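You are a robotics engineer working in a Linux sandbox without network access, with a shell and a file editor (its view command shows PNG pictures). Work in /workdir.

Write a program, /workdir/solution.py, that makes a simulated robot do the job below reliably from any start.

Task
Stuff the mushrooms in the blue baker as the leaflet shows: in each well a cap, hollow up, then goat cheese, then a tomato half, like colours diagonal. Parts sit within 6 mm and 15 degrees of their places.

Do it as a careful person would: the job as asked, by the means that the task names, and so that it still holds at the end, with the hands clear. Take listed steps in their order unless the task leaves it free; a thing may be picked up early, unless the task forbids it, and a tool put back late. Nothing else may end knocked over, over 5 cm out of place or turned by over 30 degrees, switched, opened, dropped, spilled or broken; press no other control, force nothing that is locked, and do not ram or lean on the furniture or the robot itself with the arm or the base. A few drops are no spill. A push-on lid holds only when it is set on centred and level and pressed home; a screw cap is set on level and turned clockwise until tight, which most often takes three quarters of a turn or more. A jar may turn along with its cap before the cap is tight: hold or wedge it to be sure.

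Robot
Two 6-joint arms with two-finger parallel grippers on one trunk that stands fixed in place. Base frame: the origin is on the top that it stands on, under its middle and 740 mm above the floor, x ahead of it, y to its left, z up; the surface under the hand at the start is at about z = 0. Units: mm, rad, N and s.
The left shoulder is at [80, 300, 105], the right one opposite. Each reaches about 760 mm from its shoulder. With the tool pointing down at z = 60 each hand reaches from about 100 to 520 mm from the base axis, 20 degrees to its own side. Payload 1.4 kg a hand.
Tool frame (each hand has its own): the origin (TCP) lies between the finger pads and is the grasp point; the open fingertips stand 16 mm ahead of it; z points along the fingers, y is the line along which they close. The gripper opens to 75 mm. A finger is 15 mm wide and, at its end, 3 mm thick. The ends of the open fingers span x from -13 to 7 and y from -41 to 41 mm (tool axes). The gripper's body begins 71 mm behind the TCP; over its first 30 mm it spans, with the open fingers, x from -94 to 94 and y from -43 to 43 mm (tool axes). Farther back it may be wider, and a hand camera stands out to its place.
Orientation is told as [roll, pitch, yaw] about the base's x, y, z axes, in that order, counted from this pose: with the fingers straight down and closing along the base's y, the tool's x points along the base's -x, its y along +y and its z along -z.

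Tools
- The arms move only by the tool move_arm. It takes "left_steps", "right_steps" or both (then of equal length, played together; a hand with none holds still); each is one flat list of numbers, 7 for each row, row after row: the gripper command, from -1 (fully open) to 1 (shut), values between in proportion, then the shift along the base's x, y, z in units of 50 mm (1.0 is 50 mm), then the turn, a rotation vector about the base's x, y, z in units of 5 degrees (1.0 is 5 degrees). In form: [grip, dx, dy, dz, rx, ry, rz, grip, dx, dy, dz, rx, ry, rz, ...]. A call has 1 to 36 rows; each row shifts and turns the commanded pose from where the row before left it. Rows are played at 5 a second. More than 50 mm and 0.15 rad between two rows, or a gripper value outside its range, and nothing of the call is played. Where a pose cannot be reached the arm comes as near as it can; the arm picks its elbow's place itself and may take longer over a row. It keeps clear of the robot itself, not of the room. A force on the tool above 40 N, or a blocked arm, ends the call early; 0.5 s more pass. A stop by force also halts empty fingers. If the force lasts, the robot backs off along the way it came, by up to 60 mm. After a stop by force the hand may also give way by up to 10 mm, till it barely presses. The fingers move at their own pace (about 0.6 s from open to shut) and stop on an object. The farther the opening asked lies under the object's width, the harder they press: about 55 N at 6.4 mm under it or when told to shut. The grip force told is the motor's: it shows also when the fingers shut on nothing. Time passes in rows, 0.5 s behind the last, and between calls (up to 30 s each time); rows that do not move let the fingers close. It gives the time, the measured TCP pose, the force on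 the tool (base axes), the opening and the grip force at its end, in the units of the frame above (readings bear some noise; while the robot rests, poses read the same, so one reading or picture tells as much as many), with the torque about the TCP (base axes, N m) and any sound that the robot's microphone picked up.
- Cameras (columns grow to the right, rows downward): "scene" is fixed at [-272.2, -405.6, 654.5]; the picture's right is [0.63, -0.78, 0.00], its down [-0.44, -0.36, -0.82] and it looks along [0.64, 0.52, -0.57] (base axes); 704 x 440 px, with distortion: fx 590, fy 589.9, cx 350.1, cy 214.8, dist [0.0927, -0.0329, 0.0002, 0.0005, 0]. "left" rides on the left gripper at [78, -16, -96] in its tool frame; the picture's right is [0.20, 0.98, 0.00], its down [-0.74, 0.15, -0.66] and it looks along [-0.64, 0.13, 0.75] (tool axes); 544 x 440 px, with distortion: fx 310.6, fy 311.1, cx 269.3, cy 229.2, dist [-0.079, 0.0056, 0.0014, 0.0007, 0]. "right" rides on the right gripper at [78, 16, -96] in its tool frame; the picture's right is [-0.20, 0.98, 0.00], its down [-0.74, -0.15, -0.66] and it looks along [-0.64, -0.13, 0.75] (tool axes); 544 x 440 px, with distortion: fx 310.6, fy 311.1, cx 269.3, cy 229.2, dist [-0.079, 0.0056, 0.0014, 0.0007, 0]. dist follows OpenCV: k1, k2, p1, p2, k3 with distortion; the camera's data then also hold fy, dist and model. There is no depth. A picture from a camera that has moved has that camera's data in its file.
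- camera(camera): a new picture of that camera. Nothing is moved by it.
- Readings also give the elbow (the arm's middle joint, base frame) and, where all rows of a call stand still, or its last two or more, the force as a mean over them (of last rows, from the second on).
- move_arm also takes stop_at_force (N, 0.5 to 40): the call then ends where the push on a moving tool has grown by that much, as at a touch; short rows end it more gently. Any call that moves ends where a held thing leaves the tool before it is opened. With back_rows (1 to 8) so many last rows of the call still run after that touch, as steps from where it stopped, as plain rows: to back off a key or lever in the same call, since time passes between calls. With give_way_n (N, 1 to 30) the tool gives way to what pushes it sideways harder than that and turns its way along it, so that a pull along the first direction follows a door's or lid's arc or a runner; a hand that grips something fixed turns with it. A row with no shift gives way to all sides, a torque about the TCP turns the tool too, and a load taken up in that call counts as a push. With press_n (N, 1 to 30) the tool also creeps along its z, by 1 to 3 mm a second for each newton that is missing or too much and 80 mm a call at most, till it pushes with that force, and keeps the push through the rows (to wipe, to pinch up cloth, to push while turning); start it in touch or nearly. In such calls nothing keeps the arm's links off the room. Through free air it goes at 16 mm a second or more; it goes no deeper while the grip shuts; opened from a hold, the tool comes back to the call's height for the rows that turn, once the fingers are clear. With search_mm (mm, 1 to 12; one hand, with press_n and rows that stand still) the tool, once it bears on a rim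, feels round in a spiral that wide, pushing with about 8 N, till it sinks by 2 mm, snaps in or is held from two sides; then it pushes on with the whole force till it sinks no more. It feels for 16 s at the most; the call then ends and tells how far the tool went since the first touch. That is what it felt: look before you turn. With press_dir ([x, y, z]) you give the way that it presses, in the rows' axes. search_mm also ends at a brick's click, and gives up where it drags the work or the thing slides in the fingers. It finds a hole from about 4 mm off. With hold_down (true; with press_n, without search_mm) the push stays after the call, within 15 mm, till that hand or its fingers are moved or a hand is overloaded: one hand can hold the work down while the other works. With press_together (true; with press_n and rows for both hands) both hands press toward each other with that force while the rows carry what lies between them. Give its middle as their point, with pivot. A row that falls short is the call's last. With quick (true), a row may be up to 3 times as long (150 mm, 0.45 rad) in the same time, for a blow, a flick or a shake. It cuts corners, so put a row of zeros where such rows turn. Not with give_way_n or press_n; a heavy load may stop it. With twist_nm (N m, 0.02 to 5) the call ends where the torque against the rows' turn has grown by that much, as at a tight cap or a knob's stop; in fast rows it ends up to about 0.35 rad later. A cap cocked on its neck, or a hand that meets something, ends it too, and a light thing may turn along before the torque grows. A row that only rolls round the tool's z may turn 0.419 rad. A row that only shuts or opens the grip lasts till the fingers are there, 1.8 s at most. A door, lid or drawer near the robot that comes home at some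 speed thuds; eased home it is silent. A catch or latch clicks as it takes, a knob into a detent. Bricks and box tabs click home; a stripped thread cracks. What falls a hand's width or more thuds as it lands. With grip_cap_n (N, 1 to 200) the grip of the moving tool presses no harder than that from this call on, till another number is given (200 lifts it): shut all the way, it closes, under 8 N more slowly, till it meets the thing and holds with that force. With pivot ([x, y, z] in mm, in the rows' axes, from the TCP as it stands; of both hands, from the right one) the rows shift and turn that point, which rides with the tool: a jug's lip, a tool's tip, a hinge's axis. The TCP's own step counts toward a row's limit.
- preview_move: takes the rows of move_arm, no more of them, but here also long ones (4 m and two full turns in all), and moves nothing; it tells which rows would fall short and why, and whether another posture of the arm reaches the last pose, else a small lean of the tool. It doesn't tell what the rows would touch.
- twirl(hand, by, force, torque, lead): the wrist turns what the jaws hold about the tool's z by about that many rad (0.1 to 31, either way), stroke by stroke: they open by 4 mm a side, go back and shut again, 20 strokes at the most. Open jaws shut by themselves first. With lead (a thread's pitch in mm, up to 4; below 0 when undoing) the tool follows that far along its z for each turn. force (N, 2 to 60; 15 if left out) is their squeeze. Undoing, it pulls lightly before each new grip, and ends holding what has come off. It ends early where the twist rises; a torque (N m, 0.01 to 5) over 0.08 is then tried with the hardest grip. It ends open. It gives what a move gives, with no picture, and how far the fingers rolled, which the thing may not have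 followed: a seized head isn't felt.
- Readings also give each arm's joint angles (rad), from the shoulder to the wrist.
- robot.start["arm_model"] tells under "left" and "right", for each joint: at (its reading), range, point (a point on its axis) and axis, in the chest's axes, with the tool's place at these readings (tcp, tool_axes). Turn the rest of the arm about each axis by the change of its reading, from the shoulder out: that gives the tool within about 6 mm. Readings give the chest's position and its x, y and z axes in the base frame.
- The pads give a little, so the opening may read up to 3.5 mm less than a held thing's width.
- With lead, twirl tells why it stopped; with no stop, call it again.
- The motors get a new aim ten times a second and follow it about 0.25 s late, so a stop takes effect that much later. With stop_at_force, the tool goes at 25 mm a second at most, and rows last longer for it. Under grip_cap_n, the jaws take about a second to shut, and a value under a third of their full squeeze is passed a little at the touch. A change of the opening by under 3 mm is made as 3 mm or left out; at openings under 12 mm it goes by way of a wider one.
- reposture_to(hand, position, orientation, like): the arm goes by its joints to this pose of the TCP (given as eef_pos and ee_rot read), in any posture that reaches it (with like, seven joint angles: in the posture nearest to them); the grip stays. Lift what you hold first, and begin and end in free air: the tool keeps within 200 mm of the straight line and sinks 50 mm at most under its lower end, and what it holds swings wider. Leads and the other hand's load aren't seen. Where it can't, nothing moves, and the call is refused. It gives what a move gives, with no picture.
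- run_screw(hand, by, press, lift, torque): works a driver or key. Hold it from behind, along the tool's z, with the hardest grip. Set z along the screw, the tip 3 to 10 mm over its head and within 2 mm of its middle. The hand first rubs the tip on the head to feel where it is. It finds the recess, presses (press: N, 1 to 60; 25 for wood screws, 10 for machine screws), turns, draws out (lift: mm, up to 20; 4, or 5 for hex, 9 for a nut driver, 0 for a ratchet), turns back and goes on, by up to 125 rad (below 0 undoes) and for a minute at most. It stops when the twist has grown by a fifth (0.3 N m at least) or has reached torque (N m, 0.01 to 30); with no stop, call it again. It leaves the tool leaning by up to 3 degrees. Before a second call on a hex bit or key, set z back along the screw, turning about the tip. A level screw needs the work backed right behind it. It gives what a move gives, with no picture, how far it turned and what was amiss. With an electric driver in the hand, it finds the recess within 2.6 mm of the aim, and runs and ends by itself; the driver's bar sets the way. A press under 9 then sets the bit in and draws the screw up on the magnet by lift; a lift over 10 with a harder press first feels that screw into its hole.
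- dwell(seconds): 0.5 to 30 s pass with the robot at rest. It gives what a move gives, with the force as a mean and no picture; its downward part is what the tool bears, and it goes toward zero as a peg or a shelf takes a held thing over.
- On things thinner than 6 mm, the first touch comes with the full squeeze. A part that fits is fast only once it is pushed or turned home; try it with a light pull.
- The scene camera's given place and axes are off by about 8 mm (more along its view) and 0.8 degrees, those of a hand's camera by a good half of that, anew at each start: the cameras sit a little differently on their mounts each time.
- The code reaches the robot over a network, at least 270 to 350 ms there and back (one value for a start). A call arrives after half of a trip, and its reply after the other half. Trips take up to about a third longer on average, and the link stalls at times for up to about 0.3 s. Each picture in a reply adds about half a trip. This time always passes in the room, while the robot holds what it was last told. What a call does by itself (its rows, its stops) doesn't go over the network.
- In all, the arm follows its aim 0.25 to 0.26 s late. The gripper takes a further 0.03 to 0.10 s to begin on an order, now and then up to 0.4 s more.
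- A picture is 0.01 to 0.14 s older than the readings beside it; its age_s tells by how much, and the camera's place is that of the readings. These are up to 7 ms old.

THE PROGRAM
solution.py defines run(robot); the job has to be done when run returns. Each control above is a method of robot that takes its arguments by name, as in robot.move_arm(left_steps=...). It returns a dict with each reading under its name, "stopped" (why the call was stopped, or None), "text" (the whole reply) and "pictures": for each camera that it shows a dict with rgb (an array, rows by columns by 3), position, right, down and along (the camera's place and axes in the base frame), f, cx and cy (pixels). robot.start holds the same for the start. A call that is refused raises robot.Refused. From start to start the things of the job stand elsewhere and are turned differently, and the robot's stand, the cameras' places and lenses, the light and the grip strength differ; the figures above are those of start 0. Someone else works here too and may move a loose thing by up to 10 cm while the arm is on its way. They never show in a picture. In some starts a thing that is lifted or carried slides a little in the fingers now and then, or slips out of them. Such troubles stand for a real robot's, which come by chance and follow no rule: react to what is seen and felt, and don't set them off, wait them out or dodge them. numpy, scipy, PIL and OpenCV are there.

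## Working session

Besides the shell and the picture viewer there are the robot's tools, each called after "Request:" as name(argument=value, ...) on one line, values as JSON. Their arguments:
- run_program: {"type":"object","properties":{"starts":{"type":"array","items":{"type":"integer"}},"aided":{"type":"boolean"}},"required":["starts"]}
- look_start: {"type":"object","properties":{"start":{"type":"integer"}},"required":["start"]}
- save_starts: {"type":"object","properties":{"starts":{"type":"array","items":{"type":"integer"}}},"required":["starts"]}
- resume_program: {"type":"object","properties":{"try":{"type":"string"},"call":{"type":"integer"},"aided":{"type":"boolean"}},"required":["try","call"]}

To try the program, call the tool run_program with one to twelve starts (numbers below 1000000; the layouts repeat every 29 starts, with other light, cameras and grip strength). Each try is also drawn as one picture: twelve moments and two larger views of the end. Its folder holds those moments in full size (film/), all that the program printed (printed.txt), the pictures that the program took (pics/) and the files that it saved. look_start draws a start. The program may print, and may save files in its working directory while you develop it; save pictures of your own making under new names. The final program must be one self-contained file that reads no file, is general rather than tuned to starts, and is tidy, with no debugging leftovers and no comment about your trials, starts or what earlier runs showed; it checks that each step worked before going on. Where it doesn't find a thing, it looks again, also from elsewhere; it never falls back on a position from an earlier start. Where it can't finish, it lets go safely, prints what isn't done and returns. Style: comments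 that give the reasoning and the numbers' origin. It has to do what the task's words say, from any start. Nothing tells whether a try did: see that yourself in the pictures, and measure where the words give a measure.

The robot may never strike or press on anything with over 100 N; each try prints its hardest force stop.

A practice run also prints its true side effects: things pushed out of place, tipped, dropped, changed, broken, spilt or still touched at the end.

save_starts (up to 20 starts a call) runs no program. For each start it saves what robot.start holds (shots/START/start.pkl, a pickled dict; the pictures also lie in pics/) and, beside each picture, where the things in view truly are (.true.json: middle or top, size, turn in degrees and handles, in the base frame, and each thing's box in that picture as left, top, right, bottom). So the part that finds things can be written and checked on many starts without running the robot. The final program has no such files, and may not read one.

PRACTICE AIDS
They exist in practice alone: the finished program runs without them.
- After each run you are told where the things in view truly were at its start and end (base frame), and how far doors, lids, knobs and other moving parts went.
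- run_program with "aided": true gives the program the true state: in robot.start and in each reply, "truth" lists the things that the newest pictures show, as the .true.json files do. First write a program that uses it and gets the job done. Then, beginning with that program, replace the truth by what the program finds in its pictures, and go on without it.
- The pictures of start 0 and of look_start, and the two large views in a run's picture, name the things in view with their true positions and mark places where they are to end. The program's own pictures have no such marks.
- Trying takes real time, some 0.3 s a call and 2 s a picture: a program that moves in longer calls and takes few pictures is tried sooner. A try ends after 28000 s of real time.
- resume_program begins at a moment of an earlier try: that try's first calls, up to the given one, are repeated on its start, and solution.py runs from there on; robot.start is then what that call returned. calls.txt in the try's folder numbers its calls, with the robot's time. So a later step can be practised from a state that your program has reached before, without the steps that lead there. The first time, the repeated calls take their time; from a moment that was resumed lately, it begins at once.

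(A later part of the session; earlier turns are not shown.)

```bash
cd /workdir; cat src/60_room.py src/62_table.py
```

```text
# ---------------------------------------------------------------- room to move

STEP = 2.5
MAP_X, MAP_Y = np.arange(-200, 800, STEP), np.arange(-650, 750, STEP)
GRID_X, GRID_Y = np.meshgrid(MAP_X, MAP_Y, indexing="ij")
MARGINS = (2.5, 5.0, 10.0, 15.0, 20.0)
MARGIN_COST = np.array([np.inf, 6.0, 2.5, 1.0, 0.4, 0.0])     # by the number of margins kept
CRUISE = 45.0       # over a cap that lies askew on a board, should one be put in the way


def cells(points):
    """The map's cells under points."""
    index = ((points[..., :2] - [MAP_X[0], MAP_Y[0]]) / STEP).round().astype(int)
    return tuple(np.moveaxis(np.clip(index, 0, np.array(GRID_X.shape) - 1), -1, 0))


def hand_points(opening, camera):
    """Points along the edges of the fingers, the gripper's body and the camera, in tool axes."""
    edges = []
    for side in (-1, 1):
        tip_front, tip_back, kink, front, inner, back, outer = (np.array([
            [8, 2.5, 16], [-4, 2.5, 15], [9, 6.5, -14], [10, 28, -82], [10, 0, -75],
            [-90, 0, -54], [-90, 23, -54]]) + [0, opening / 2, 0]) * [1, side, 1]
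        low, high = np.array([[-94, 43 * side, -72], [-94, 43 * side, -101]])
        edges += [(tip_front, tip_back), (tip_front, kink), (kink, front), (kink, inner),
                  (tip_back, back), (tip_back, outer), (front, outer), (outer, outer * [1, 0, 1]),
                  (low, low * [1, 0, 1]), (low, high)]
    points = [np.linspace(a, b, 2 + int(norm(b - a) / 16)) for a, b in edges]
    box = camera + [[x, y, z] for x in (-18, 20) for y in (-20, 0, 20) for z in (-19, 16)]
    return np.vstack(points + [box, circle(8) * 35 + [-44, 0, -130]])


# The housings of the wrist's swing and pitch motors, in the axes of the swing joint.
WRIST_POINTS = np.vstack([circle(6)[:, ::-1] * 35 + [95, 0, 0], circle(8) * 45 + [0, 0, 60]])
# The camera pole as capsules (ends and radius), as preview_move keeps clear of it.
POLE = [([0, 0, 0], [0, 0, 35], 56), ([0, 0, 35], [0, 0, 75], 45), ([0, 0, 100], [-200, 0, 446], 28)]


class Space:
    """What one arm has to keep clear of: a height map, the pole, itself and the other arm."""

    def __init__(self, arm, other, other_joints, heights):
        self.arm = arm
        self.maps = [cv2.dilate(heights, disc(margin / STEP)) for margin in MARGINS]
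        chain = [other.foot] + [link[:3, 3] for link in other.links(other_joints)]
        self.capsules = ([(np.array(a), np.array(b), radius) for a, b, radius in POLE]
                         + list(zip(chain, chain[1:], (55, 50, 50, 50, 100)))
                         + [(arm.foot, arm.foot + [0, 0, 80], 55)])

    def measure(self, poses, opening, floor, load=None):
        """For each tool pose: the margins kept to things, mm to the robot and rad to joint ends."""
        joints = self.arm.joints_for(poses)
        slack = self.arm.joint_room(joints)
        kept, to_robot, ok = np.zeros(len(poses), int), np.zeros(len(poses)), slack > 0
        shoulder, elbow, _, wrist, _ = self.arm.links(joints[ok])
        hand = hand_points(opening, self.arm.told_mount[:3, 3])
        # The fingertips may come close to what is under them; the rest keeps up to 12 mm.
        headroom = np.clip((15 - hand[:, 2]) / 6, 0, 12)
        if load is not None:
            hand, headroom = np.vstack([hand, load.hull]), np.r_[headroom, np.full(len(load.hull), 6)]
        points = np.concatenate([carry(poses[ok], hand), carry(wrist, WRIST_POINTS)], 1)
        height = points[..., 2] - np.r_[headroom, np.full(len(WRIST_POINTS), 12)]
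        under = cells(points)
        kept[ok] = sum((height > level[under]).all(1) for level in self.maps) * (height > floor).all(1)
        upper_arm = (shoulder[:, None, :3, 3], elbow[:, None, :3, 3], 42)
        to_robot[ok] = np.min([to_segment(points, a, b).min(1) - radius
                               for a, b, radius in self.capsules + [upper_arm]], 0)
        return kept, to_robot, slack

    def cost(self, poses, opening, floor, load=None):
        """How awkward each tool pose is: 0 with room all round, infinite where it won't do."""
        kept, to_robot, slack = self.measure(poses, opening, floor, load)
        cost = MARGIN_COST[kept] + 6 * np.exp(-to_robot / 8) + 4 * np.exp(-np.maximum(slack, 0) / 0.08)
        return np.where((slack > 0.03) & (to_robot > 0), cost, np.inf)

    def route(self, goal):
        """Joint angles along the lowest safe way to a pose, or None.

        A low way is preferred, since a part that slips from low down stays upright.
        """
        arm, t = self.arm, np.linspace(0, 1, 30)[:, None]
        start, end = arm.joints, arm.joints_for(goal)
        drawn_in = [np.r_[q[0], 0.1, 1.75, 1.2, 0, q[5]] for q in (start, end)]
        ways = [([start, end], arch) for arch in (0, 25, 50, 90)]
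        ways += [([start, *via, end], 0) for via in (drawn_in[:1], drawn_in[1:], drawn_in)]
        best = (np.inf, None)
        for detour, (stops, arch) in enumerate(ways):
            poses = []
            for a, b in zip(stops, stops[1:]):
                leg = arm.true_pose(a + t * (b - a))
                level = leg[0, 2, 3] + t * (leg[-1, 2, 3] - leg[0, 2, 3])
                leg[:, 2, 3] = np.maximum(leg[:, 2, 3], (level + arch * np.sqrt(4 * t * (1 - t)))[:, 0])
                poses.append(leg)
            poses = np.concatenate(poses)
            kept, to_robot, slack = self.measure(poses, arm.width, -10, arm.load)
            # Where it begins or ends in a tight spot, the way only must not be tighter.
            if (slack.min() < min(0.01, slack[0] - 0.01) or kept[2:].min() < min(1, kept[0])
                    or to_robot.min() < min(0, to_robot[0] - 1)):
                continue
            cost = (0.5 * detour + np.minimum(MARGIN_COST[kept], 20).max()
                    + 6 * np.exp(-to_robot.min() / 8) + np.minimum(MARGIN_COST[kept], 20).mean())
            if cost < best[0]:
                path = arm.joints_for(poses)
                if to_robot.min() > 25 or arm.is_allowed(path[2::3]):
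                    best = (cost, path)
            if best[0] < 0.5 * (detour + 1):
                break
        return best[1]


# ---------------------------------------------------------------- the table

LEAFLET_WIDTH, LEAFLET_TOP, LEAFLET_SLOPE = 420.0, 265.0, 1.73      # it leans back by 30 degrees
BOARD, SLATE = (220, 175, 12), (280, 145, 7)
LAYERS = 3


def mosaic(views):
    """The table from above, in log colours against the wood's, and where it was seen."""
    total, weights = 0, 0
    for view in views:
        logs, seen = view.from_above(view.logs - view.wood, MAP_X, MAP_Y, 4)
        x, y, z = view.camera[:3, 3]
        # Steep views count most, and each fades out at its borders so that it leaves no seam.
        steep = z ** 2 / ((GRID_X - x) ** 2 + (GRID_Y - y) ** 2 + z ** 2)
        weight = steep ** 6 * np.minimum(cv2.distanceTransform(np.uint8(seen), cv2.DIST_L2, 3), 8)
        total, weights = total + logs * weight[..., None], weights + weight
    return np.float32(total / np.maximum(weights, 1e-9)[..., None]), weights > 0


def find_slab(shade, free, size):
    """The cells under a slab of this size that has more `shade` than the table; none if there is none."""
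    contrast = np.clip((shade - cv2.GaussianBlur(shade, (0, 0), 6 / STEP)) / 0.04, -1, 1) * free

    def inside(x, y, yaw, grown):
        u, v = x * np.cos(yaw) + y * np.sin(yaw), y * np.cos(yaw) - x * np.sin(yaw)
        return (abs(u) < size[0] / 2 + grown) & (abs(v) < size[1] / 2 + grown)
    x, y = np.meshgrid(*[np.arange(-68, 69) * STEP] * 2, indexing="ij")
    best = (0.2, np.zeros(shade.shape, bool))
    for yaw in np.radians(np.arange(0, 180, 2)):
        border = 2.0 * inside(x, y, yaw, 0) - inside(x, y, yaw, -6) - inside(x, y, yaw, 6)
        score = cv2.filter2D(contrast, -1, border / abs(border).sum())
        i, j = np.unravel_index(score.argmax(), score.shape)
        if score[i, j] > best[0]:
            best = (score[i, j], inside(GRID_X - MAP_X[i], GRID_Y - MAP_Y[j], yaw, 0))
    return best[1]


def find_furniture(warmth, seen):
    """The heights of the leaflets ahead and the wall at the left: where the wood ends in a long line."""
    def wood_ends(axis):
        """From -1 where the wood goes on to 1 where it ends; what wasn't seen is in doubt."""
        drop = np.roll(warmth, 2, axis) - np.roll(warmth, -2, axis)
        return np.where(np.roll(seen, 2, axis) & np.roll(seen, -2, axis),
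                        np.clip(drop / 0.12 - 1, -1, 1), 0.2)
    heights = np.where(~seen & (GRID_X > 450), LEAFLET_TOP, 0)
    score = uniform_filter(wood_ends(0), (3, int(LEAFLET_WIDTH / STEP)), mode="constant") + 1
    for side in (abs(GRID_Y - 150) < 250, GRID_Y < -400):       # this job's, and the next job's
        i, j = np.unravel_index((score * side * (abs(GRID_X - 520) < 100)).argmax(), score.shape)
        # 6 mm are added before it and 10 mm at its ends, for what the pictures are off.
        behind = abs(GRID_Y - MAP_Y[j]) < LEAFLET_WIDTH / 2 + 10
        heights = np.maximum(heights, behind * np.clip((GRID_X - MAP_X[i] + 6) * LEAFLET_SLOPE, 0, LEAFLET_TOP))
    along = wood_ends(1)[abs(MAP_X - 380) < 200].mean(0)
    edge = np.append(MAP_Y[(MAP_Y > 460) & (along > 0)], MAP_Y[-1])[0]
    # The wall stands a little over 20 mm off the table's edge.
    return np.float32(np.where((GRID_Y > edge + 20) | (GRID_X > 700), 1000, heights))


class Table:
    """What is known of the table: furniture, the baker, what is in its wells and the loose parts."""

    def __init__(self):
        # Until it has been looked at, the hands keep high and go little beyond where they begin.
        self.furniture = np.float32(np.maximum(np.clip((GRID_X - 440) * LEAFLET_SLOPE, 65, LEAFLET_TOP),
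                                               np.where(GRID_Y > 500, 1000, 0)))
        self.ground = np.zeros_like(self.furniture)
        self.bare = np.zeros(GRID_X.shape, bool)
        self.baker = None
        self.stacks = [[] for _ in WELLS]       # the parts in each well, in the baker's axes
        self.loose = []

    def survey(self, views):
        colours, seen = mosaic(views)
        warmth = colours[..., 0] - colours[..., 2]
        self.furniture = find_furniture(warmth, seen)
        # Bare ground is of one hue all over; cables and the like are not.
        hue = cv2.GaussianBlur(colours[..., 0] - 2 * colours[..., 1] + colours[..., 2], (0, 0), 1)
        free = seen & (self.furniture == 0)
        self.bare = free & (cv2.morphologyEx(hue, cv2.MORPH_GRADIENT, disc(2)) < 0.1)
        wood = cv2.erode(np.uint8(self.bare & (warmth > -0.35)), disc(2))
        board, slate = find_slab(colours.mean(2), wood, BOARD), find_slab(-warmth, free, SLATE)
        plates = (abs(GRID_X - 60) < 36) & (abs(abs(GRID_Y) - 300) < 101)       # under the arms
        self.ground = np.float32(np.max([board * BOARD[2], slate * SLATE[2], plates * 10], 0))

    def place_of(self, well):
        """The part that the leaflet shows next in a well, in the baker's axes."""
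        kinds = ["cap", "cheese", "red" if WELLS[well, 0] * WELLS[well, 1] > 0 else "yellow"]
        layer = len(self.stacks[well])
        height = WELL_BOTTOM + sum(SHAPES[kind].seat for kind in kinds[:layer])
        return Part(kinds[layer], shift(WELLS[well] + [0, 0, height]))

    @property
    def layer(self):
        """How many layers are complete. The leaflet has each done in all wells before the next."""
        return min(map(len, self.stacks))

    @property
    def next_wells(self):
        return [well for well, stack in enumerate(self.stacks) if len(stack) == self.layer < LAYERS]

    def is_sound(self, well):
        """False if the cap in a well has been pushed so far that its stack has to come down."""
        return all(norm(cap.foot[:2] - WELLS[well, :2]) < 5.5 for cap in self.stacks[well][:1])

    @property
    def placed(self):
        return [part.within(self.baker) for stack in self.stacks for part in stack]

    @property
    def filling(self):
        return [part.hull for stack in self.stacks for part in stack]

    def move_baker(self, pose):
        self.baker = shift([*pose[:2, 3], 0]) @ turn(2, np.arctan2(pose[1, 0], pose[0, 0]))

    def support(self, points):
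        """The height at which a part would come to rest over each of some points."""
        x, y, _ = np.moveaxis(carry(inv(self.baker), points), -1, 0)
        heights = np.where(on_baker(x, y), BAKER_TOP, self.ground[cells(points)])
        for well, stack in zip(WELLS, self.stacks):
            out = np.hypot(x - well[0], y - well[1])
            heights[out < WELL_FLOOR[0]] = WELL_BOTTOM
            for part in stack:
                heights[out < part.shape.radius] = part.pose[2, 3] + part.shape.seat
        return heights

    def rested(self, part, way=np.array([0, 0, -1.0])):
        """A part moved up or down, along a way that drops by 1, to the nearest place where it rests.

        Its size in a picture tells its distance poorly: on a tomato 200 mm away, a pixel
        makes 10 mm. So the size decides only at a step, where either level may bear it.
        """
        drops = part.lowest[2] - np.arange(0, 63, 0.25)
        lines = part.lowest + drops[:, None] * way + circle(6)[:, None] * part.shape.radius / 3
        landings = drops[(abs(lines[..., 2] - self.support(lines)) + 0.05 * abs(drops)).argmin(1)]
        return part.within(shift(np.clip(0, landings.min(), landings.max()) * way))

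    def as_loose(self, part, eye):
        """Where something newly seen would lie; None for a placed part or a picture on the leaflet."""
        sight = (part.middle - eye) / (eye - part.middle)[2]
        # From above the stacks, the nearest support is the first that the line of sight meets.
        part = self.rested(part.within(shift(-50 * sight)), sight)
        known = any(to_segment(each.middle, eye, 2 * part.middle - eye) < each.shape.radius
                    for each in self.placed if each.kind == part.kind)
        return None if known or self.furniture[cells(part.middle)] > 0 else part

    def note(self, parts):
        """Take in parts as just seen, the best seen first, in place of what was known there."""
        fresh = []
        for part in parts:
            if not any(map(part.overlaps, fresh)):
                fresh.append(part)
        self.loose = fresh + [old for old in self.loose if not any(map(old.overlaps, fresh))]
        return fresh

    def covers(self, part, well):
        """Whether a loose part is in the way of filling a well."""
        return apart(part.pose, self.baker @ shift(WELLS[well])) < part.shape.radius + WELL_RIM[0]

    def heights(self, without=()):
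        """The height of whatever stands on each cell of the map."""
        heights = self.ground.copy()
        if self.baker is not None:
            local = carry(inv(self.baker), np.stack([GRID_X, GRID_Y, 0 * GRID_X], -1))
            heights[on_baker(local[..., 0], local[..., 1])] = BAKER_TOP
        for part in sorted(self.loose + self.placed, key=lambda part: part.hull[:, 2].max()):
            if all(apart(part.pose, pose) > 10 for pose in without):
                outline = cv2.convexHull(np.stack(cells(part.hull)[::-1], -1).astype(np.int32))
                cv2.fillConvexPoly(heights, outline, part.hull[:, 2].max())
        return np.maximum(heights, self.furniture)

    def free_spots(self, kind):
        """Places to put a part down for a while: level, bare and in easy reach of both hands."""
        heights = self.heights()
        free = self.bare & (heights == self.ground) & (heights <= SLATE[2])
        level = cv2.morphologyEx(heights, cv2.MORPH_GRADIENT, disc(1)) == 0
        to_edge, to_thing = (cv2.distanceTransform(np.uint8(each), cv2.DIST_L2, 3) * STEP - SHAPES[kind].radius
                             for each in (free & level, free))
        score = np.minimum(to_thing, 40) + np.minimum(to_edge, 20) - 0.2 * np.hypot(GRID_X - 260, GRID_Y - 20)
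        score[to_edge < 8] = -np.inf
        spots = []
        while len(spots) < 4 and score.max() > -np.inf:
            i, j = np.unravel_index(score.argmax(), score.shape)
            spots.append(Part(kind, shift([MAP_X[i], MAP_Y[j], heights[i, j]])))
            score[np.hypot(GRID_X - MAP_X[i], GRID_Y - MAP_Y[j]) < 70] = -np.inf
        return spots
```

```bash
cd /workdir; cat -n src/70_job.py | sed -n 1,290p
```

```text
     1	# ---------------------------------------------------------------- the job
     2	
     3	def survey_posture(swivel, near, side):
     4	    """A posture with the camera about 380 mm up, looking steeply down to one side of the arm."""
     5	    return np.array([np.radians(swivel), *((-0.3, 2.0, 1.45) if near else (0.2, 1.46, 1.39)),
     6	                     -0.5 * side, 1.15 * side])
     7	
     8	
     9	# Together these views cover all of the table that the hands reach.
    10	SURVEY = {"left": [survey_posture(*each) for each in (
    11	              (0, False, -1), (5, True, -1), (-10, True, -1), (-35, True, -1),
    12	              (-50, False, 1), (-30, False, 1), (-15, False, 1), (10, True, 1))],
    13	          "right": [survey_posture(*each) for each in (
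    14	              (-5, True, -1), (10, False, -1), (50, False, -1), (40, False, 1), (15, False, 1))]}
    15	# Drawn in and turned outward, an arm is out of the other's way.
    16	PARKED = {"left": np.array([0.3, -0.15, 1.85, 1.35, 0, 0]),
    17	          "right": np.array([-0.3, -0.15, 1.85, 1.35, 0, 0])}
    18	YAWS = turn(2, np.radians(np.arange(0, 360, 7.5)))
    19	ATTITUDES = np.array([yaw @ turn(1, pitch) @ turn(0, roll) @ TOOL_DOWN for yaw in YAWS[::2]
    20	                      for pitch in np.radians([-30, -15, 0, 15, 30]) for roll in np.radians([-25, 0, 25])])
    21	# How the tool may lean on a part (pitch and roll). With a roll the pads meet it off square,
    22	# which friction still holds; that is kept for parts that are hemmed in.
    23	SQUARE_HOLDS = np.radians([(pitch, 0) for pitch in np.arange(-60, 61, 7.5)])
    24	ALL_HOLDS = np.radians([(pitch, roll) for pitch in range(-72, 73, 4) for roll in range(-20, 21, 10)])
    25	# A part that is let go leaning by up to 26 degrees drops level; it would tip over at about 55.
    26	TIPPINGS = np.radians([0, -13, 13, -26, 26])
    27	SEARCH_POINTS = np.array([[x, y, 10.0] for x in (110, 280, 450) for y in range(-260, 650, 150)])
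    28	
    29	HOVER = 50.0            # the hand looks at a part from this far back along its fingers
    30	PICK_PLAY, RELEASE_PLAY = 7.0, 4.0      # mm between each pad and the part
    31	DETOUR = 8.0            # the cost of putting a part down on the way and taking it anew
    32	# The task allows 6 mm and 15 degrees; the rest is left for what the pictures are off.
    33	ALLOWED_MISS, ALLOWED_LEAN = 4.2, 10.0
    34	BAKER_SPREAD = [4, 4, 3, 0.02, 0.02, 0.02]      # how far a view may have it off, in mm and rad
    35	MOST_SETBACKS, MOST_IN_A_ROW = 60, 14
    36	
    37	
    38	class Job:
    39	    def __init__(self, robot):
    40	        self.robot, self.arms = robot, [Arm(robot, "left"), Arm(robot, "right")]
    41	        self.table = Table()
    42	        self.setbacks = 0
    43	        self.in_a_row = self.detours = 0        # tries, and stops on the way, since a part was last placed
    44	        self.unchecked = False      # whether the baker is due to be looked over
    45	        self.chance = np.random.default_rng(0)
    46	
    47	    # ---- getting about
    48	
    49	    def other(self, arm):
    50	        return self.arms[arm is self.arms[0]]
    51	
    52	    def space(self, arm):
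    53	        other = self.other(arm)
    54	        return Space(arm, other, other.joints, self.table.heights())
    55	
    56	    def whim(self, shape):
    57	        """Chance costs that grow with each setback, so that the next try is made another way."""
    58	        return self.chance.random(shape) * min(self.in_a_row, 4)
    59	
    60	    def go_to_best(self, arm, poses, cost, next_poses=None):
    61	        """Go to the cheapest of some poses to which there is a free way, and tell which it is.
    62	
    63	        Where each has a pose that is to follow, the robot has to allow that one too.
    64	        """
    65	        space = self.space(arm)
    66	        for best in np.argsort(cost)[:min(25, np.isfinite(cost).sum())]:
    67	            path = space.route(poses[best])
    68	            if path is not None and (next_poses is None
    69	                                     or arm.is_allowed([*path[2::3], arm.joints_for(next_poses[best])])):
    70	                arm.follow(path, 30.0 if arm.load else 45.0)
    71	                return best
    72	        raise Setback("no free way")
    73	
    74	    def take_posture(self, arm, joints):
    75	        self.go_to_best(arm, [arm.true_pose(joints)], [0])
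    76	
    77	    def park(self, arm):
    78	        if abs(arm.joints - PARKED[arm.side]).max() > 0.1:
    79	            self.take_posture(arm, PARKED[arm.side])
    80	
    81	    def look_at(self, arm, target, distances, slant=0, penalty=lambda joints: 0):
    82	        """Take the camera to where it has a point in plain sight, some degrees off the plumb line."""
    83	        self.park(self.other(arm))
    84	        if arm.load is None:
    85	            arm.opening = FULL_OPENING
    86	        mount = arm.mount()
    87	        aim = unit(mount[:3, :3] @ [0, -0.33, 1])       # the picture's free part, over the fingertips
    88	        poses = np.concatenate([shift(target) @ ATTITUDES @ shift(-mount[:3, 3] - aim * distance)
    89	                                for distance in distances])
    90	        joints = arm.joints_for(poses)
    91	        off = np.degrees(np.arccos(-(poses[:, :3, :3] @ aim)[:, 2])) - slant
    92	        cost = (self.space(arm).cost(poses, arm.width, CRUISE + 15, arm.load) + (off / (25 - slant / 2)) ** 2
    93	                + 0.3 * abs(joints - arm.joints).max(1) + penalty(joints) + self.whim(len(poses)))
    94	        if arm.load is not None:
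    95	            cost += (lean(poses @ arm.load.pose) / 12) ** 2
    96	        self.go_to_best(arm, poses, cost)
    97	        return arm.look()
    98	
    99	    # ---- getting to know the table
   100	
   101	    def sweep(self, arm):
   102	        """The survey views of one arm."""
   103	        self.park(self.other(arm))
   104	        views = []
   105	        for joints in SURVEY[arm.side]:
   106	            self.take_posture(arm, joints + [self.whim(1)[0] * -0.05 * arm.sign, 0, 0, 0, 0, 0])
   107	            views.append(arm.look())
   108	        return views
   109	
   110	    def sightings(self, arm, views):
   111	        """The baker in these views and in four more, taken with the wrist held otherwise."""
   112	        found = list(filter(None, map(find_baker, views)))
   113	        if found and arm is self.arms[0]:
   114	            self.table.baker = max(found, key=lambda each: len(each[1].points))[0]
   115	        if self.table.baker is None:
   116	            raise Setback("the baker isn't to be seen")
   117	        seen = [edges.view.joints for _, edges in found]
   118	
   119	        def sameness(joints):
   120	            return sum(3 * np.exp(-(((joints - old) / [0.5, 0.5, 0.5, 0.5, 0.5, 1.2]) ** 2).sum(1))
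   121	                       for old in seen)
   122	
   123	        for _ in range(4):
   124	            view = self.look_at(arm, self.table.baker[:3, 3], (210, 260, 330, 420), penalty=sameness)
   125	            seen.append(view.joints)
   126	            found += filter(None, [find_baker(view)])
   127	        return found
   128	
   129	    def get_bearings(self):
   130	        views, fingers, sightings = [], [], []
   131	        for arm in self.arms:
   132	            own = self.sweep(arm)
   133	            fingers.append(find_fingers(own))
   134	            sightings += self.sightings(arm, own)
   135	            views += own
   136	        self.table.baker, misfits = calibrate(fingers, sightings)
   137	        if np.percentile(misfits, 85) > 2.5:
   138	            raise Setback("the views of the baker don't agree")
   139	        self.table.survey(views + [edges.view for _, edges in sightings if edges.view not in views])
   140	        self.take_in(views)
   141	        return True
   142	
   143	    def take_in(self, views):
   144	        found = [each for view in views for each in find_parts(view, self.table.as_loose)]
   145	        return self.table.note(part for part, _ in sorted(found, key=lambda each: -each[1]))
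   146	
   147	    def search(self, kinds):
   148	        """Look over the whole table for a missing part."""
   149	        start = self.arms[0].pose[:3, 3]
   150	        for point in sorted(SEARCH_POINTS, key=lambda point: norm(point - start)):
   151	            arm = self.arms[int(point[1] < 0)]
   152	            try:
   153	                fresh = self.take_in([self.look_at(arm, point, (300, 360, 430))])
   154	            except Setback:
   155	                continue
   156	            if any(part.kind in kinds for part in fresh):
   157	                return
   158	        raise Setback("no more of " + " or ".join(sorted(kinds)) + " is to be seen")
   159	
   160	    def baker_in(self, view):
   161	        """The baker's pose as this view has it, which is what counts for a hand close by."""
   162	        table, load = self.table, view.arm.load
   163	        hiding = [part.hull for part in table.loose] + ([load.within(view.tool).hull] if load else [])
   164	        found = fit_baker(view, table.baker, BAKER_SPREAD, hiding, table.filling)
   165	        if found is None:
   166	            self.find_baker_anew(view.arm)
   167	            raise Setback("the baker wasn't seen where it stood")
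   168	        if apart(found[0], table.baker) > 7:        # more than the arms are ever off
   169	            table.move_baker(found[0])
   170	        return found[0]
   171	
   172	    def find_baker_anew(self, arm):
   173	        table = self.table
   174	        self.withdraw(arm)
   175	        view = self.look_at(arm, table.baker[:3, 3], (330, 400))
   176	        hiding = [arm.load.within(view.tool).hull] if arm.load else []
   177	        found = find_baker(view, hiding, table.filling, table.baker)
   178	        if found is not None:
   179	            table.move_baker(found[0])
   180	        self.take_in([view])
   181	
   182	    # ---- choosing how to take a part and put it down
   183	
   184	    def awkwardness(self, arm, part, tools):
   185	        """The cost of each of some tool poses at a part, the ways there and away included."""
   186	        other, opening = self.other(arm), part.shape.opening(PICK_PLAY)
   187	        space = Space(arm, other, PARKED[other.side], self.table.heights(without=[part.pose]))
   188	        # A part that seems a little under or over its ground shows what the arm is off there.
   189	        sunk = self.table.support(part.lowest[None])[0] - part.lowest[2]
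   190	        poses = shift([0, 0, 1.5 + (min(sunk, 5) if sunk > -5.5 else 0)]) @ tools.reshape(-1, 4, 4)
   191	        # What the camera is off in depth matters the less, the more steeply it looks.
   192	        cost = space.cost(poses, opening, -10) + (lean(poses) / 25) ** 2 + (arm.slant(poses, part.middle) / 30) ** 2
   193	        for away in (poses @ shift([0, 0, -HOVER]), shift([0, 0, 25]) @ poses):
   194	            cost += 0.3 * space.cost(away, opening, -10)
   195	        return cost.reshape(tools.shape[:-2])
   196	
   197	    def open_wells(self, part):
   198	        """The wells that can take this part now."""
   199	        table = self.table
   200	        return [well for well in table.next_wells
   201	                if table.place_of(well).kind == part.kind and table.is_sound(well)
   202	                and not any(table.covers(each, well) for each in table.loose if each is not part)]
   203	
   204	    def goals(self, part):
   205	        """Where a part can go next, each with its well (None for a stop on the way)."""
   206	        table = self.table
   207	        return ([(table.place_of(well).within(table.baker), well) for well in self.open_wells(part)]
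   208	                + [(spot, None) for spot in table.free_spots(part.kind)[:2]])
   209	
   210	    def put_downs(self, arm, holds, goal, well, yaws):
   211	        """For each tool pose on a part, the tool poses that put it on a goal, and their costs."""
   212	        tilts = TIPPINGS if well is None else np.zeros(1)
   213	        tipped = turn(1, tilts)
   214	        tipped[:, 2, 3] = -carry(tipped, goal.shape.hull)[..., 2].min(1)
   215	        # The part is round, so the pads may be taken to close along its y.
   216	        holds = turn(2, np.arctan2(holds[:, 0, 1], holds[:, 1, 1])) @ holds
   217	        tools = goal.pose @ yaws @ (tipped @ holds[:, None])[:, :, None]
   218	        cost = self.awkwardness(arm, goal, tools) + (tilts[:, None] / 0.2) ** 2
   219	        if well is None:
   220	            cost += DETOUR * (1 + self.detours)
   221	        else:       # a flatter view loses sight of the baker behind the stacks
   222	            cost[arm.slant(tools, goal.middle) > 50] = np.inf
   223	        return tools.reshape(len(holds), -1, 4, 4), cost.reshape(len(holds), -1)
   224	
   225	    def grasps(self, arm, part, holds, costs):
   226	        """Tool poses for taking a part with these holds from any side, and their costs."""
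   227	        tools = part.pose @ YAWS @ holds[:, None]
   228	        return tools.reshape(-1, 4, 4), (self.awkwardness(arm, part, tools) + costs[:, None]).ravel()
   229	
   230	    def plan(self, part, angles):
   231	        """The better arm for a part, its holds and what each costs till the part is put down; or None."""
   232	        holds = np.array([part.shape.hold(*each) for each in angles])
   233	        leaning, best = ((angles / [0.5, 0.2]) ** 2).sum(1), (np.inf, None)
   234	        for arm in self.arms:
   235	            taking = self.grasps(arm, part, holds, leaning)[1].reshape(len(holds), -1).min(1)
   236	            if np.isfinite(taking.min()):
   237	                onward = np.min([self.put_downs(arm, holds, *goal, YAWS[::4])[1].min(1)
   238	                                 for goal in self.goals(part)] + [taking + np.inf], 0)
   239	                cost = (taking + onward).min() + self.whim(1)[0]
   240	                if cost < best[0]:
   241	                    best = (cost, (arm, holds, leaning + onward))
   242	        return best[1]
   243	
   244	    def choose(self):
   245	        """The next part to take, and the plan for it."""
   246	        table, wells = self.table, self.table.next_wells
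   247	        kinds = {table.place_of(well).kind for well in wells}
   248	        if not any(part.kind in kinds for part in table.loose):
   249	            self.search(kinds)
   250	        # What is in the way of a well goes first, which makes room there.
   251	        in_the_way = [part for part in table.loose if any(table.covers(part, well) for well in wells)]
   252	        wanted = sorted({*in_the_way, *(part for part in table.loose if part.kind in kinds)},
   253	                        key=lambda part: (part not in in_the_way, part.doubts, apart(part.pose, table.baker)))
   254	        for angles in (SQUARE_HOLDS, ALL_HOLDS):
   255	            for part in wanted:
   256	                plan = self.plan(part, angles)
   257	                if plan is not None:
   258	                    return part, *plan
   259	        # They may not lie quite as it seemed.
   260	        for part in wanted:
   261	            self.examine(self.arms[int(part.middle[1] < 0)], part)
   262	        raise Setback("no hand can get at the parts")
   263	
   264	    # ---- taking a part and putting it down
   265	
   266	    def withdraw(self, arm):
   267	        """Lift the fingers out of whatever they are among, then back them away."""
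   268	        if arm.pose[2, 3] < 90:
   269	            arm.slide(shift([0, 0, 15]) @ arm.pose, stride=5.0)
   270	            arm.slide(arm.pose @ shift([0, 0, 15 - HOVER]), stride=10.0)
   271	
   272	    def see_again(self, view, part, spread):
   273	        """A loose part as this view has it."""
   274	        table = self.table
   275	        seen = refit_part(view, table.rested(part), spread)
   276	        if seen is None:
   277	            part.doubts += 1
   278	            table.loose = [each for each in table.loose if each.doubts < 2]
   279	            raise Setback(f"the {part.kind} wasn't seen where it lay")
   280	        table.loose = [each for each in table.loose if each is not part]
   281	        return table.note([seen.level() if lean(seen.pose) < LEVEL else seen])[0]
   282	
   283	    def examine(self, arm, part):
   284	        """Look at a part from above. Gives it as seen, or None if it sits right in a well."""
   285	        table = self.table
   286	        view = self.look_at(arm, part.middle, (200, 250, 320), slant=22)       # so that a tilt shows
   287	        for well in table.next_wells:
   288	            place = table.place_of(well).within(table.baker)
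   289	            if part.kind == place.kind and part.overlaps(place) and lean(part.pose) < TIPPED:
   290	                if self.accept(view, self.baker_in(view), well):
```

```bash
cd /workdir; cat -n src/70_job.py | sed -n 290,540p; cat work/build.py work/g2.py work/g3.py work/devlog.py
```

```text
   290	                if self.accept(view, self.baker_in(view), well):
   291	                    return None
   292	        found = [each for each in self.take_in([view]) if each.kind == part.kind and each.overlaps(part)]
   293	        return self.see_again(view, found[0] if found else part, FROM_AFAR)
   294	
   295	    def accept(self, view, baker, well, leeway=1.0):
   296	        """If the next part sits right in a well, count it as placed."""
   297	        table = self.table
   298	        place, stack = table.place_of(well), table.stacks[well]
   299	
   300	        def seated(guess, hiding=()):
   301	            """A part near a guess, both in the baker's axes."""
   302	            seen = refit_part(view, guess.within(baker), SEATED, guess.shape.surround, hiding)
   303	            # Its edges alone might be those of the layer under it, so its colour has to show too,
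   304	            # though half of it may stand against a glare on the baker.
   305	            tint, least = tints(view, guess.kind), min(0.8 * LEAST_CONTRAST[guess.kind], 0.5)
   306	            if seen is not None and stands_out(view, seen, tint, view.clear(hiding)) > least:
   307	                return seen.within(inv(baker))
   308	            return None
   309	
   310	        part = seated(place)
   311	        if part is None or lean(part.pose) > ALLOWED_LEAN * leeway:
   312	            return False
   313	        if stack:       # the cap still shows all round, and may have been nudged
   314	            cap = seated(stack[0], [each.within(baker).hull for each in stack[1:] + [part]])
   315	            stack[0] = stack[0].under(cap or stack[0])
   316	        part = place.under(part)
   317	        miss = max(apart(part.pose, each.pose) for each in [place] + stack[-1:])
   318	        if miss > ALLOWED_MISS * leeway or not table.is_sound(well):
   319	            return False
   320	        table.loose = [each for each in table.loose
   321	                       if not (each.kind == part.kind and each.overlaps(part.within(baker)))]
   322	        stack.append(part)
   323	        return True
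   324	
   325	    def pick(self, part, arm, holds, costs):
   326	        """Take a part up, unless it turns out to sit right in its well already."""
   327	        part = self.examine(arm, part)
   328	        if part is None:
   329	            return
   330	        arm.opening = part.shape.opening(PICK_PLAY)
   331	        # A second choice is made from close by, where the part's tilt shows best.
   332	        for stay in (0.3, 4.0):
   333	            tools, cost = self.grasps(arm, part, holds, costs)
   334	            hovers = tools @ shift([0, 0, -HOVER])
   335	            cost += stay * abs(arm.joints_for(hovers) - arm.joints).max(1)
   336	            cost += self.whim(len(cost)) * (stay < 1)
   337	            grasp = tools[self.go_to_best(arm, hovers, cost, tools)]
   338	            before, part = part, self.see_again(arm.look(), part, CLOSE_BY)
   339	            grasp = shift(part.middle - before.middle) @ grasp
   340	            if lean(inv(before.pose) @ part.pose) < 5:
   341	                break
   342	        arm.slide(grasp @ shift([0, 0, -12]), stride=10.0)
   343	        arm.slide(grasp @ shift([0, 0, -1.5]), stride=4.0)
   344	        before, part = part, self.see_again(arm.look(), part, AT_HAND)
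   345	        grasp = shift(part.middle - before.middle) @ grasp
   346	        if norm(arm.settle(grasp)) > 5:
   347	            raise Setback(f"the fingers don't get round the {part.kind}")
   348	        # So gentle a grip stalls if the fingertips drag on the ground; they are then raised a little.
   349	        for _ in range(3):
   350	            arm.shut(part.shape.force)
   351	            if arm.gap < 2 * part.shape.radius + 1.5:
   352	                break
   353	            arm.slide(shift([0, 0, 2]) @ arm.pose)
   354	        held = part.within(inv(arm.pose))
   355	        arm.load = held.within(shift([0, -held.middle[1], 0]))      # the fingers centre it
   356	        self.table.loose.remove(part)
   357	        self.check_grip(arm)
   358	        self.withdraw(arm)
   359	        self.check_grip(arm)
   360	
   361	    def check_grip(self, arm):
   362	        # Pads and part both give, by up to 7 mm together; empty fingers shut all the way.
   363	        if not -10 < arm.gap - 2 * arm.load.shape.radius < 3:
   364	            raise Setback(f"the {arm.load.kind} isn't in the fingers")
   365	
   366	    def look_at_load(self, arm):
   367	        """A view from the carrying hand, which also tells how the part sits in the fingers by now."""
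   368	        self.check_grip(arm)
   369	        view = arm.look()
   370	        seen = refit_part(view, arm.load.within(view.tool), HELD)
   371	        if seen is not None:
   372	            arm.load = seen.within(inv(view.tool))
   373	        return view
   374	
   375	    def aim(self, view, goal, well):
   376	        """Where the carried part's foot is to go, as this view has it."""
   377	        if well is None:
   378	            return goal.foot
   379	        place, stack = self.table.place_of(well).foot, self.table.stacks[well]
   380	        if stack:       # it has to be near its proper place, and also sit well on what is under it
   381	            place[:2] = (place[:2] + stack[-1].foot[:2]) / 2
   382	        return carry(self.baker_in(view), place[None])[0]
   383	
   384	    def carry_over(self, arm):
   385	        """Take the load over a well or, if this hand can't as it holds it, over a free spot."""
   386	        self.park(self.other(arm))
   387	        for stay in (0.3, 4.0, 4.0):
   388	            goals, hovers, costs = [], [], []
   389	            for goal, well in self.goals(arm.load):
   390	                tools, cost = self.put_downs(arm, inv(arm.load.pose)[None], goal, well, YAWS[::2])
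   391	                goals += [(goal, well)] * cost.size
   392	                hovers += list(shift([0, 0, max(25, CRUISE - goal.foot[2])]) @ tools[0])
   393	                costs += list(cost[0])
   394	            if not goals:
   395	                raise Setback(f"there is no room for the {arm.load.kind}")
   396	            change = abs(arm.joints_for(np.array(hovers)) - arm.joints).max(1)
   397	            best = self.go_to_best(arm, hovers, costs + stay * change + self.whim(len(costs)))
   398	            before, view = arm.load, self.look_at_load(arm)
   399	            if lean(inv(before.pose) @ arm.load.pose) < 6:      # else it has turned in the fingers
   400	                break
   401	        return view, *goals[best]
   402	
   403	    def deliver(self, arm):
   404	        """Put the carried part down and, if that is in a well, check how it sits."""
   405	        view, goal, well = self.carry_over(arm)
   406	        place = self.aim(view, goal, well)
   407	
   408	        def over(height):
   409	            """The tool's pose with the part this far over its place; the fingertips stay clear."""
   410	            foot = arm.load.within(arm.pose).foot
   411	            tips = carry(arm.pose, FINGERTIPS * [1, arm.gap / 2, 1])[:, 2].min()
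   412	            needed = (0 if well is None else goal.shape.surround) + 2.5 - (tips - foot[2])
   413	            return shift(place + [0, 0, height + max(needed, 0)] - foot) @ arm.pose
   414	
   415	        # It is centred first above the rim that it sinks into, then just over its seat. The
   416	        # joints' play swallows a part of each small step, so each is checked in a picture.
   417	        high = goal.shape.surround + 6
   418	        arm.slide(over(high + 3), stride=8.0)
   419	        arm.settle(over(high))
   420	        place = self.aim(self.look_at_load(arm), goal, well)
   421	        arm.settle(over(high))
   422	        arm.slide(over(5), stride=8.0)
   423	        for _ in range(3):
   424	            arm.settle(over(2.5))
   425	            place = self.aim(self.look_at_load(arm), goal, well)
   426	            if well is None or apart(over(0), arm.pose) < 1.2:
   427	                break
   428	        arm.slide(over(0), stride=2.0)
   429	        self.release(arm)
   430	        part = self.table.note([Part(goal.kind, shift(place))])[0]
   431	        self.in_a_row += 1
   432	        if well is None:
   433	            self.detours += 1
   434	        elif self.examine(arm, part) is None:
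   435	            self.in_a_row = self.detours = 0
   436	        else:
   437	            raise Setback(f"the {part.kind} sits askew")
   438	
   439	    def release(self, arm):
   440	        part, arm.load = arm.load.within(arm.pose), None
   441	        self.table.note([part])
   442	        arm.set_opening(part.shape.opening(RELEASE_PLAY))
   443	        self.withdraw(arm)
   444	
   445	    # ---- the whole job
   446	
   447	    def inspect(self):
   448	        """Look over the top of each stack; what is amiss counts as loose again."""
   449	        table, arm = self.table, self.arms[0]
   450	        view = self.look_at(arm, table.baker[:3, 3], (260, 320))
   451	        baker = self.baker_in(view)
   452	        self.take_in([view])
   453	        for well, stack in enumerate(table.stacks):
   454	            if stack and not any(map(stack[-1].within(baker).overlaps, table.loose)):
   455	                table.loose.append(stack.pop().within(baker))
   456	                # It has passed once, from closer by, so only a clear change counts.
   457	                self.accept(view, baker, well, leeway=1.25)
   458	        self.unchecked = False
   459	
   460	    def recover(self, setback):
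   461	        print("Setback:", setback)
   462	        self.setbacks, self.in_a_row, self.unchecked = self.setbacks + 1, self.in_a_row + 1, True
   463	        for arm in self.arms:
   464	            if arm.load is not None:
   465	                arm.read(self.robot.dwell(seconds=1))       # for fingers that lost it to close
   466	                try:
   467	                    self.check_grip(arm)
   468	                except Setback:
   469	                    # It lies somewhere below, and is looked for there.
   470	                    below = arm.load.within(arm.pose).foot
   471	                    below[2] = self.table.heights()[cells(below)]
   472	                    self.table.loose.append(Part(arm.load.kind, shift(below)))
   473	                    arm.set_opening(arm.load.shape.opening(PICK_PLAY))
   474	                    arm.load = None
   475	            self.withdraw(arm)
   476	
   477	    def persist(self, step):
   478	        """Repeat a step until it says that it is done; False if the setbacks get too many."""
   479	        trouble = None
   480	        while self.setbacks < MOST_SETBACKS and self.in_a_row < MOST_IN_A_ROW:
   481	            try:
   482	                if trouble is not None:
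   483	                    trouble, setback = None, trouble
   484	                    self.recover(setback)
   485	                if step():
   486	                    return True
   487	            except (Setback, self.robot.Refused) as setback:
   488	                trouble = setback
   489	        return False
   490	
   491	    def work(self):
   492	        """One step of the job. True once all wells are full and have been checked."""
   493	        carrying, layer = [arm for arm in self.arms if arm.load], self.table.layer
   494	        if carrying:
   495	            self.deliver(carrying[0])
   496	            self.unchecked |= not all(map(self.table.is_sound, range(len(WELLS))))
   497	        elif self.unchecked:
   498	            self.inspect()
   499	        elif layer < LAYERS:
   500	            self.pick(*self.choose())
   501	        else:
   502	            return True
   503	        self.unchecked |= self.table.layer > layer
   504	        return False
   505	
   506	    def stand_back(self):
   507	        """Empty the hands and draw them in. If a part can't be put anywhere else, it is set down below."""
   508	        for arm in self.arms:
   509	            if arm.load is not None and self.setbacks < 3:
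   510	                self.deliver(arm)
   511	            if arm.load is not None:
   512	                foot = arm.load.within(arm.pose).foot
   513	                arm.slide(shift([0, 0, self.table.heights()[cells(foot)] + 2 - foot[2]]) @ arm.pose, stride=5.0)
   514	                self.release(arm)
   515	            arm.opening = FULL_OPENING
   516	            self.park(arm)
   517	        return True
   518	
   519	
   520	def run(robot):
   521	    job = Job(robot)
   522	    done = job.persist(job.get_bearings) and job.persist(job.work)
   523	    job.setbacks = job.in_a_row = 0
   524	    job.persist(job.stand_back)
   525	    if done:
   526	        print("All four mushrooms are stuffed.")
   527	    else:
   528	        print("Not done. Layers in the four wells:", [len(stack) for stack in job.table.stacks])
import sys,glob
src='\n\n\n'.join(open(f).read().strip('\n') for f in sorted(glob.glob('/workdir/src/*.py')))+'\n'
open('/workdir/work/lib.py','w').write(src)
if len(sys.argv)>1:
    extra=''.join(open('/workdir/work/'+f+'.py').read() for f in sys.argv[1:] if f!='final')
    open('/workdir/solution.py','w').write(src.rstrip()+'\n'+extra)
def _tagged(cls, name):
    f = getattr(cls, name)
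    def g(self, *a, **k):
        old = TAG[0]; TAG[0] = name if name not in ('get_bearings',) else 'survey'
        if name in ('pick',): note('PICK', self.robot.n, a[1].side, a[0].kind, a[0].middle, 'lean', round(float(lean(a[0].pose))), 'holds', len(a[2]))
        if name in ('deliver',): note('DELIVER', self.robot.n, a[0].side)
        if name == 'recover': note('RECOVER', self.robot.n, str(a[0])[:200])
        try:
            out = f(self, *a, **k)
            if name == 'accept': note('ACCEPT', self.robot.n, out, 'well', a[2], self.table.stacks[a[2]][-1].pose[:3, 3] - WELLS[a[2]] if out else '')
            if name == 'get_bearings': LOG['baker'] = self.table.baker; LOG['error'] = {a.side: a.error for a in self.arms}; note('LOOSE', [(p.kind, p.middle.round().tolist()) for p in self.table.loose])
            return out
        finally: TAG[0] = old
    setattr(cls, name, g)
for _n in ('get_bearings', 'pick', 'deliver', 'accept', 'examine', 'inspect', 'recover', 'search', 'find_baker_anew'): _tagged(Job, _n)
_refit = refit_part
def refit_part(view, guess, spread, above=0, hiding=()):
    p = _refit(view, guess, spread, above, hiding)
    LOG['views'][view.index].setdefault('fits', []).append((guess.kind, guess.pose.copy(), None if p is None else p.pose.copy()))
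    note('  fit v%d' % view.index, guess.kind, None if p is None else '%s lean %.0f z %.1f' % (p.middle - guess.middle, lean(p.pose), p.foot[2]), 'gap', view.gap)
    return p
_run = run
run = logged(_run)

_print = print
def print(*a, **k):
    if a[0] != "Setback:": _print(*a, **k)
    else: _print('SB', str(a[1])[:44], end='; ')

def _tip_drop(job, arm, angle):
    """dev: let the load go, turned by an angle"""
    job.carry_over(arm)
    mid = arm.load.within(arm.pose).middle
    P = np.array([shift([0, 0, dz]) @ shift(mid) @ yaw @ nudge([0, 0, 0, *(arm.pose[:3, 1] * s * angle)]) @ shift(-mid) @ arm.pose for s in (-1, 1) for dz in (0, 15, 30) for yaw in YAWS[::2]])
    cost = job.space(arm).cost(P, arm.width, 20, arm.load) + P[:, 2, 3] / 15 + abs(arm.joints_for(P) - arm.joints).max(1)
    job.go_to_best(arm, P, cost)
    part = arm.load.within(arm.pose); arm.set_opening(60); return part
def _collect(robot):
    job = Job(robot); job.persist(job.get_bearings)
    parts = [p for p in job.table.loose if p.kind != 'cap']
    for n, p in enumerate(parts):
        try:
            plan = job.plan(p, SQUARE_HOLDS); arm = plan[0]
            job.pick(p, *plan)
            part = _tip_drop(job, arm, [1.45, 1.3, 1.15][n % 3]); arm.load = None
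            job.robot.dwell(seconds=3)
            TAG[0] = 'lost'; v = job.look_at(arm, np.r_[part.middle[:2], 10], (300, 360, 430))
            t = min((t for t in v.truth if kind_of(t) == p.kind), key=lambda t: norm(np.array(t['centre'][:2]) - part.middle[:2]))
            c = np.array(t['centre'], float); print(p.kind, part.middle.round(), c, t['tilt'], end='; ')
            job.table.loose.append(Part(p.kind, shift(c - [0, 0, 10])))
            TAG[0] = 'lying'; job.look_at(arm, c, (200, 250, 320), slant=22); job.look_at(arm, c, (170, 200), slant=5)
        except Exception as e:
            print('X', repr(e)[:50])
            for a in job.arms:
                if a.load is None: job.withdraw(a)
run = logged(_collect)


# ======== development logging
import pickle as _pk, time as _time, traceback as _tb
np.set_printoptions(suppress=True, linewidth=200, precision=1)
LOG = dict(views=[], calls=[], notes=[]); TAG = ['']
def note(*a): LOG['notes'].append(' '.join(str(v) for v in a))
class _Robot:
    def __init__(s, r): s.r = r; s.start = r.start; s.Refused = r.Refused; s.n = 0; s.truth = r.start.get('truth')
    def __getattr__(s, name):
        def call(**k):
            out = getattr(s.r, name)(**k); s.n += 1
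            if out.get('truth'): s.truth = out['truth']
            LOG['calls'].append((s.n, name, k, {a: b for a, b in out.items() if a not in ('pictures', 'truth', 'text', 'chest axes', 'chest position')}))
            if out.get('stopped'): note('STOPPED', s.n, name, out['stopped'])
            if 'short' in out.get('text', '') and name == 'move_arm': note('SHORT', s.n, out['text'][out['text'].find('short') - 40:][:200])
            return out
        return call
def _look(self):
    r = self.robot.camera(camera=self.side); p = r['pictures'][self.side]; self.read_pose = told_pose(p) @ inv(self.told_mount); v = View(self, p); v.truth = r.get('truth'); v.index = len(LOG['views'])
    LOG['views'].append(dict(tag=TAG[0], n=self.robot.n, side=self.side, pic={**p, 'rgb': cv2.imencode('.png', p['rgb'])[1]}, truth=v.truth, gap=self.gap, error=self.error.copy(), load=None if self.load is None else (self.load.kind, self.load.pose.copy())))
    return v
Arm.look = _look
def logged(body):
    def run(robot):
        LOG['start'] = {k: v for k, v in robot.start.items() if k != 'pictures'}
        LOG['start']['pictures'] = {k: {**p, 'rgb': None} for k, p in robot.start['pictures'].items()}
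        t = _time.process_time()
        try: body(_Robot(robot))
        except Exception: print(_tb.format_exc()[-1200:])
        print('cpu', round(_time.process_time() - t), 'views', len(LOG['views']))
        _pk.dump(LOG, open('log.pkl', 'wb')); open('notes.txt', 'w').write('\n'.join(LOG['notes']))
    return run
def kind_of(t):
    n = t['name']
    return 'cap' if n == 'mushroom cap' else 'cheese' if 'cheese' in n else n.split()[0] if 'tomato' in n else None
```

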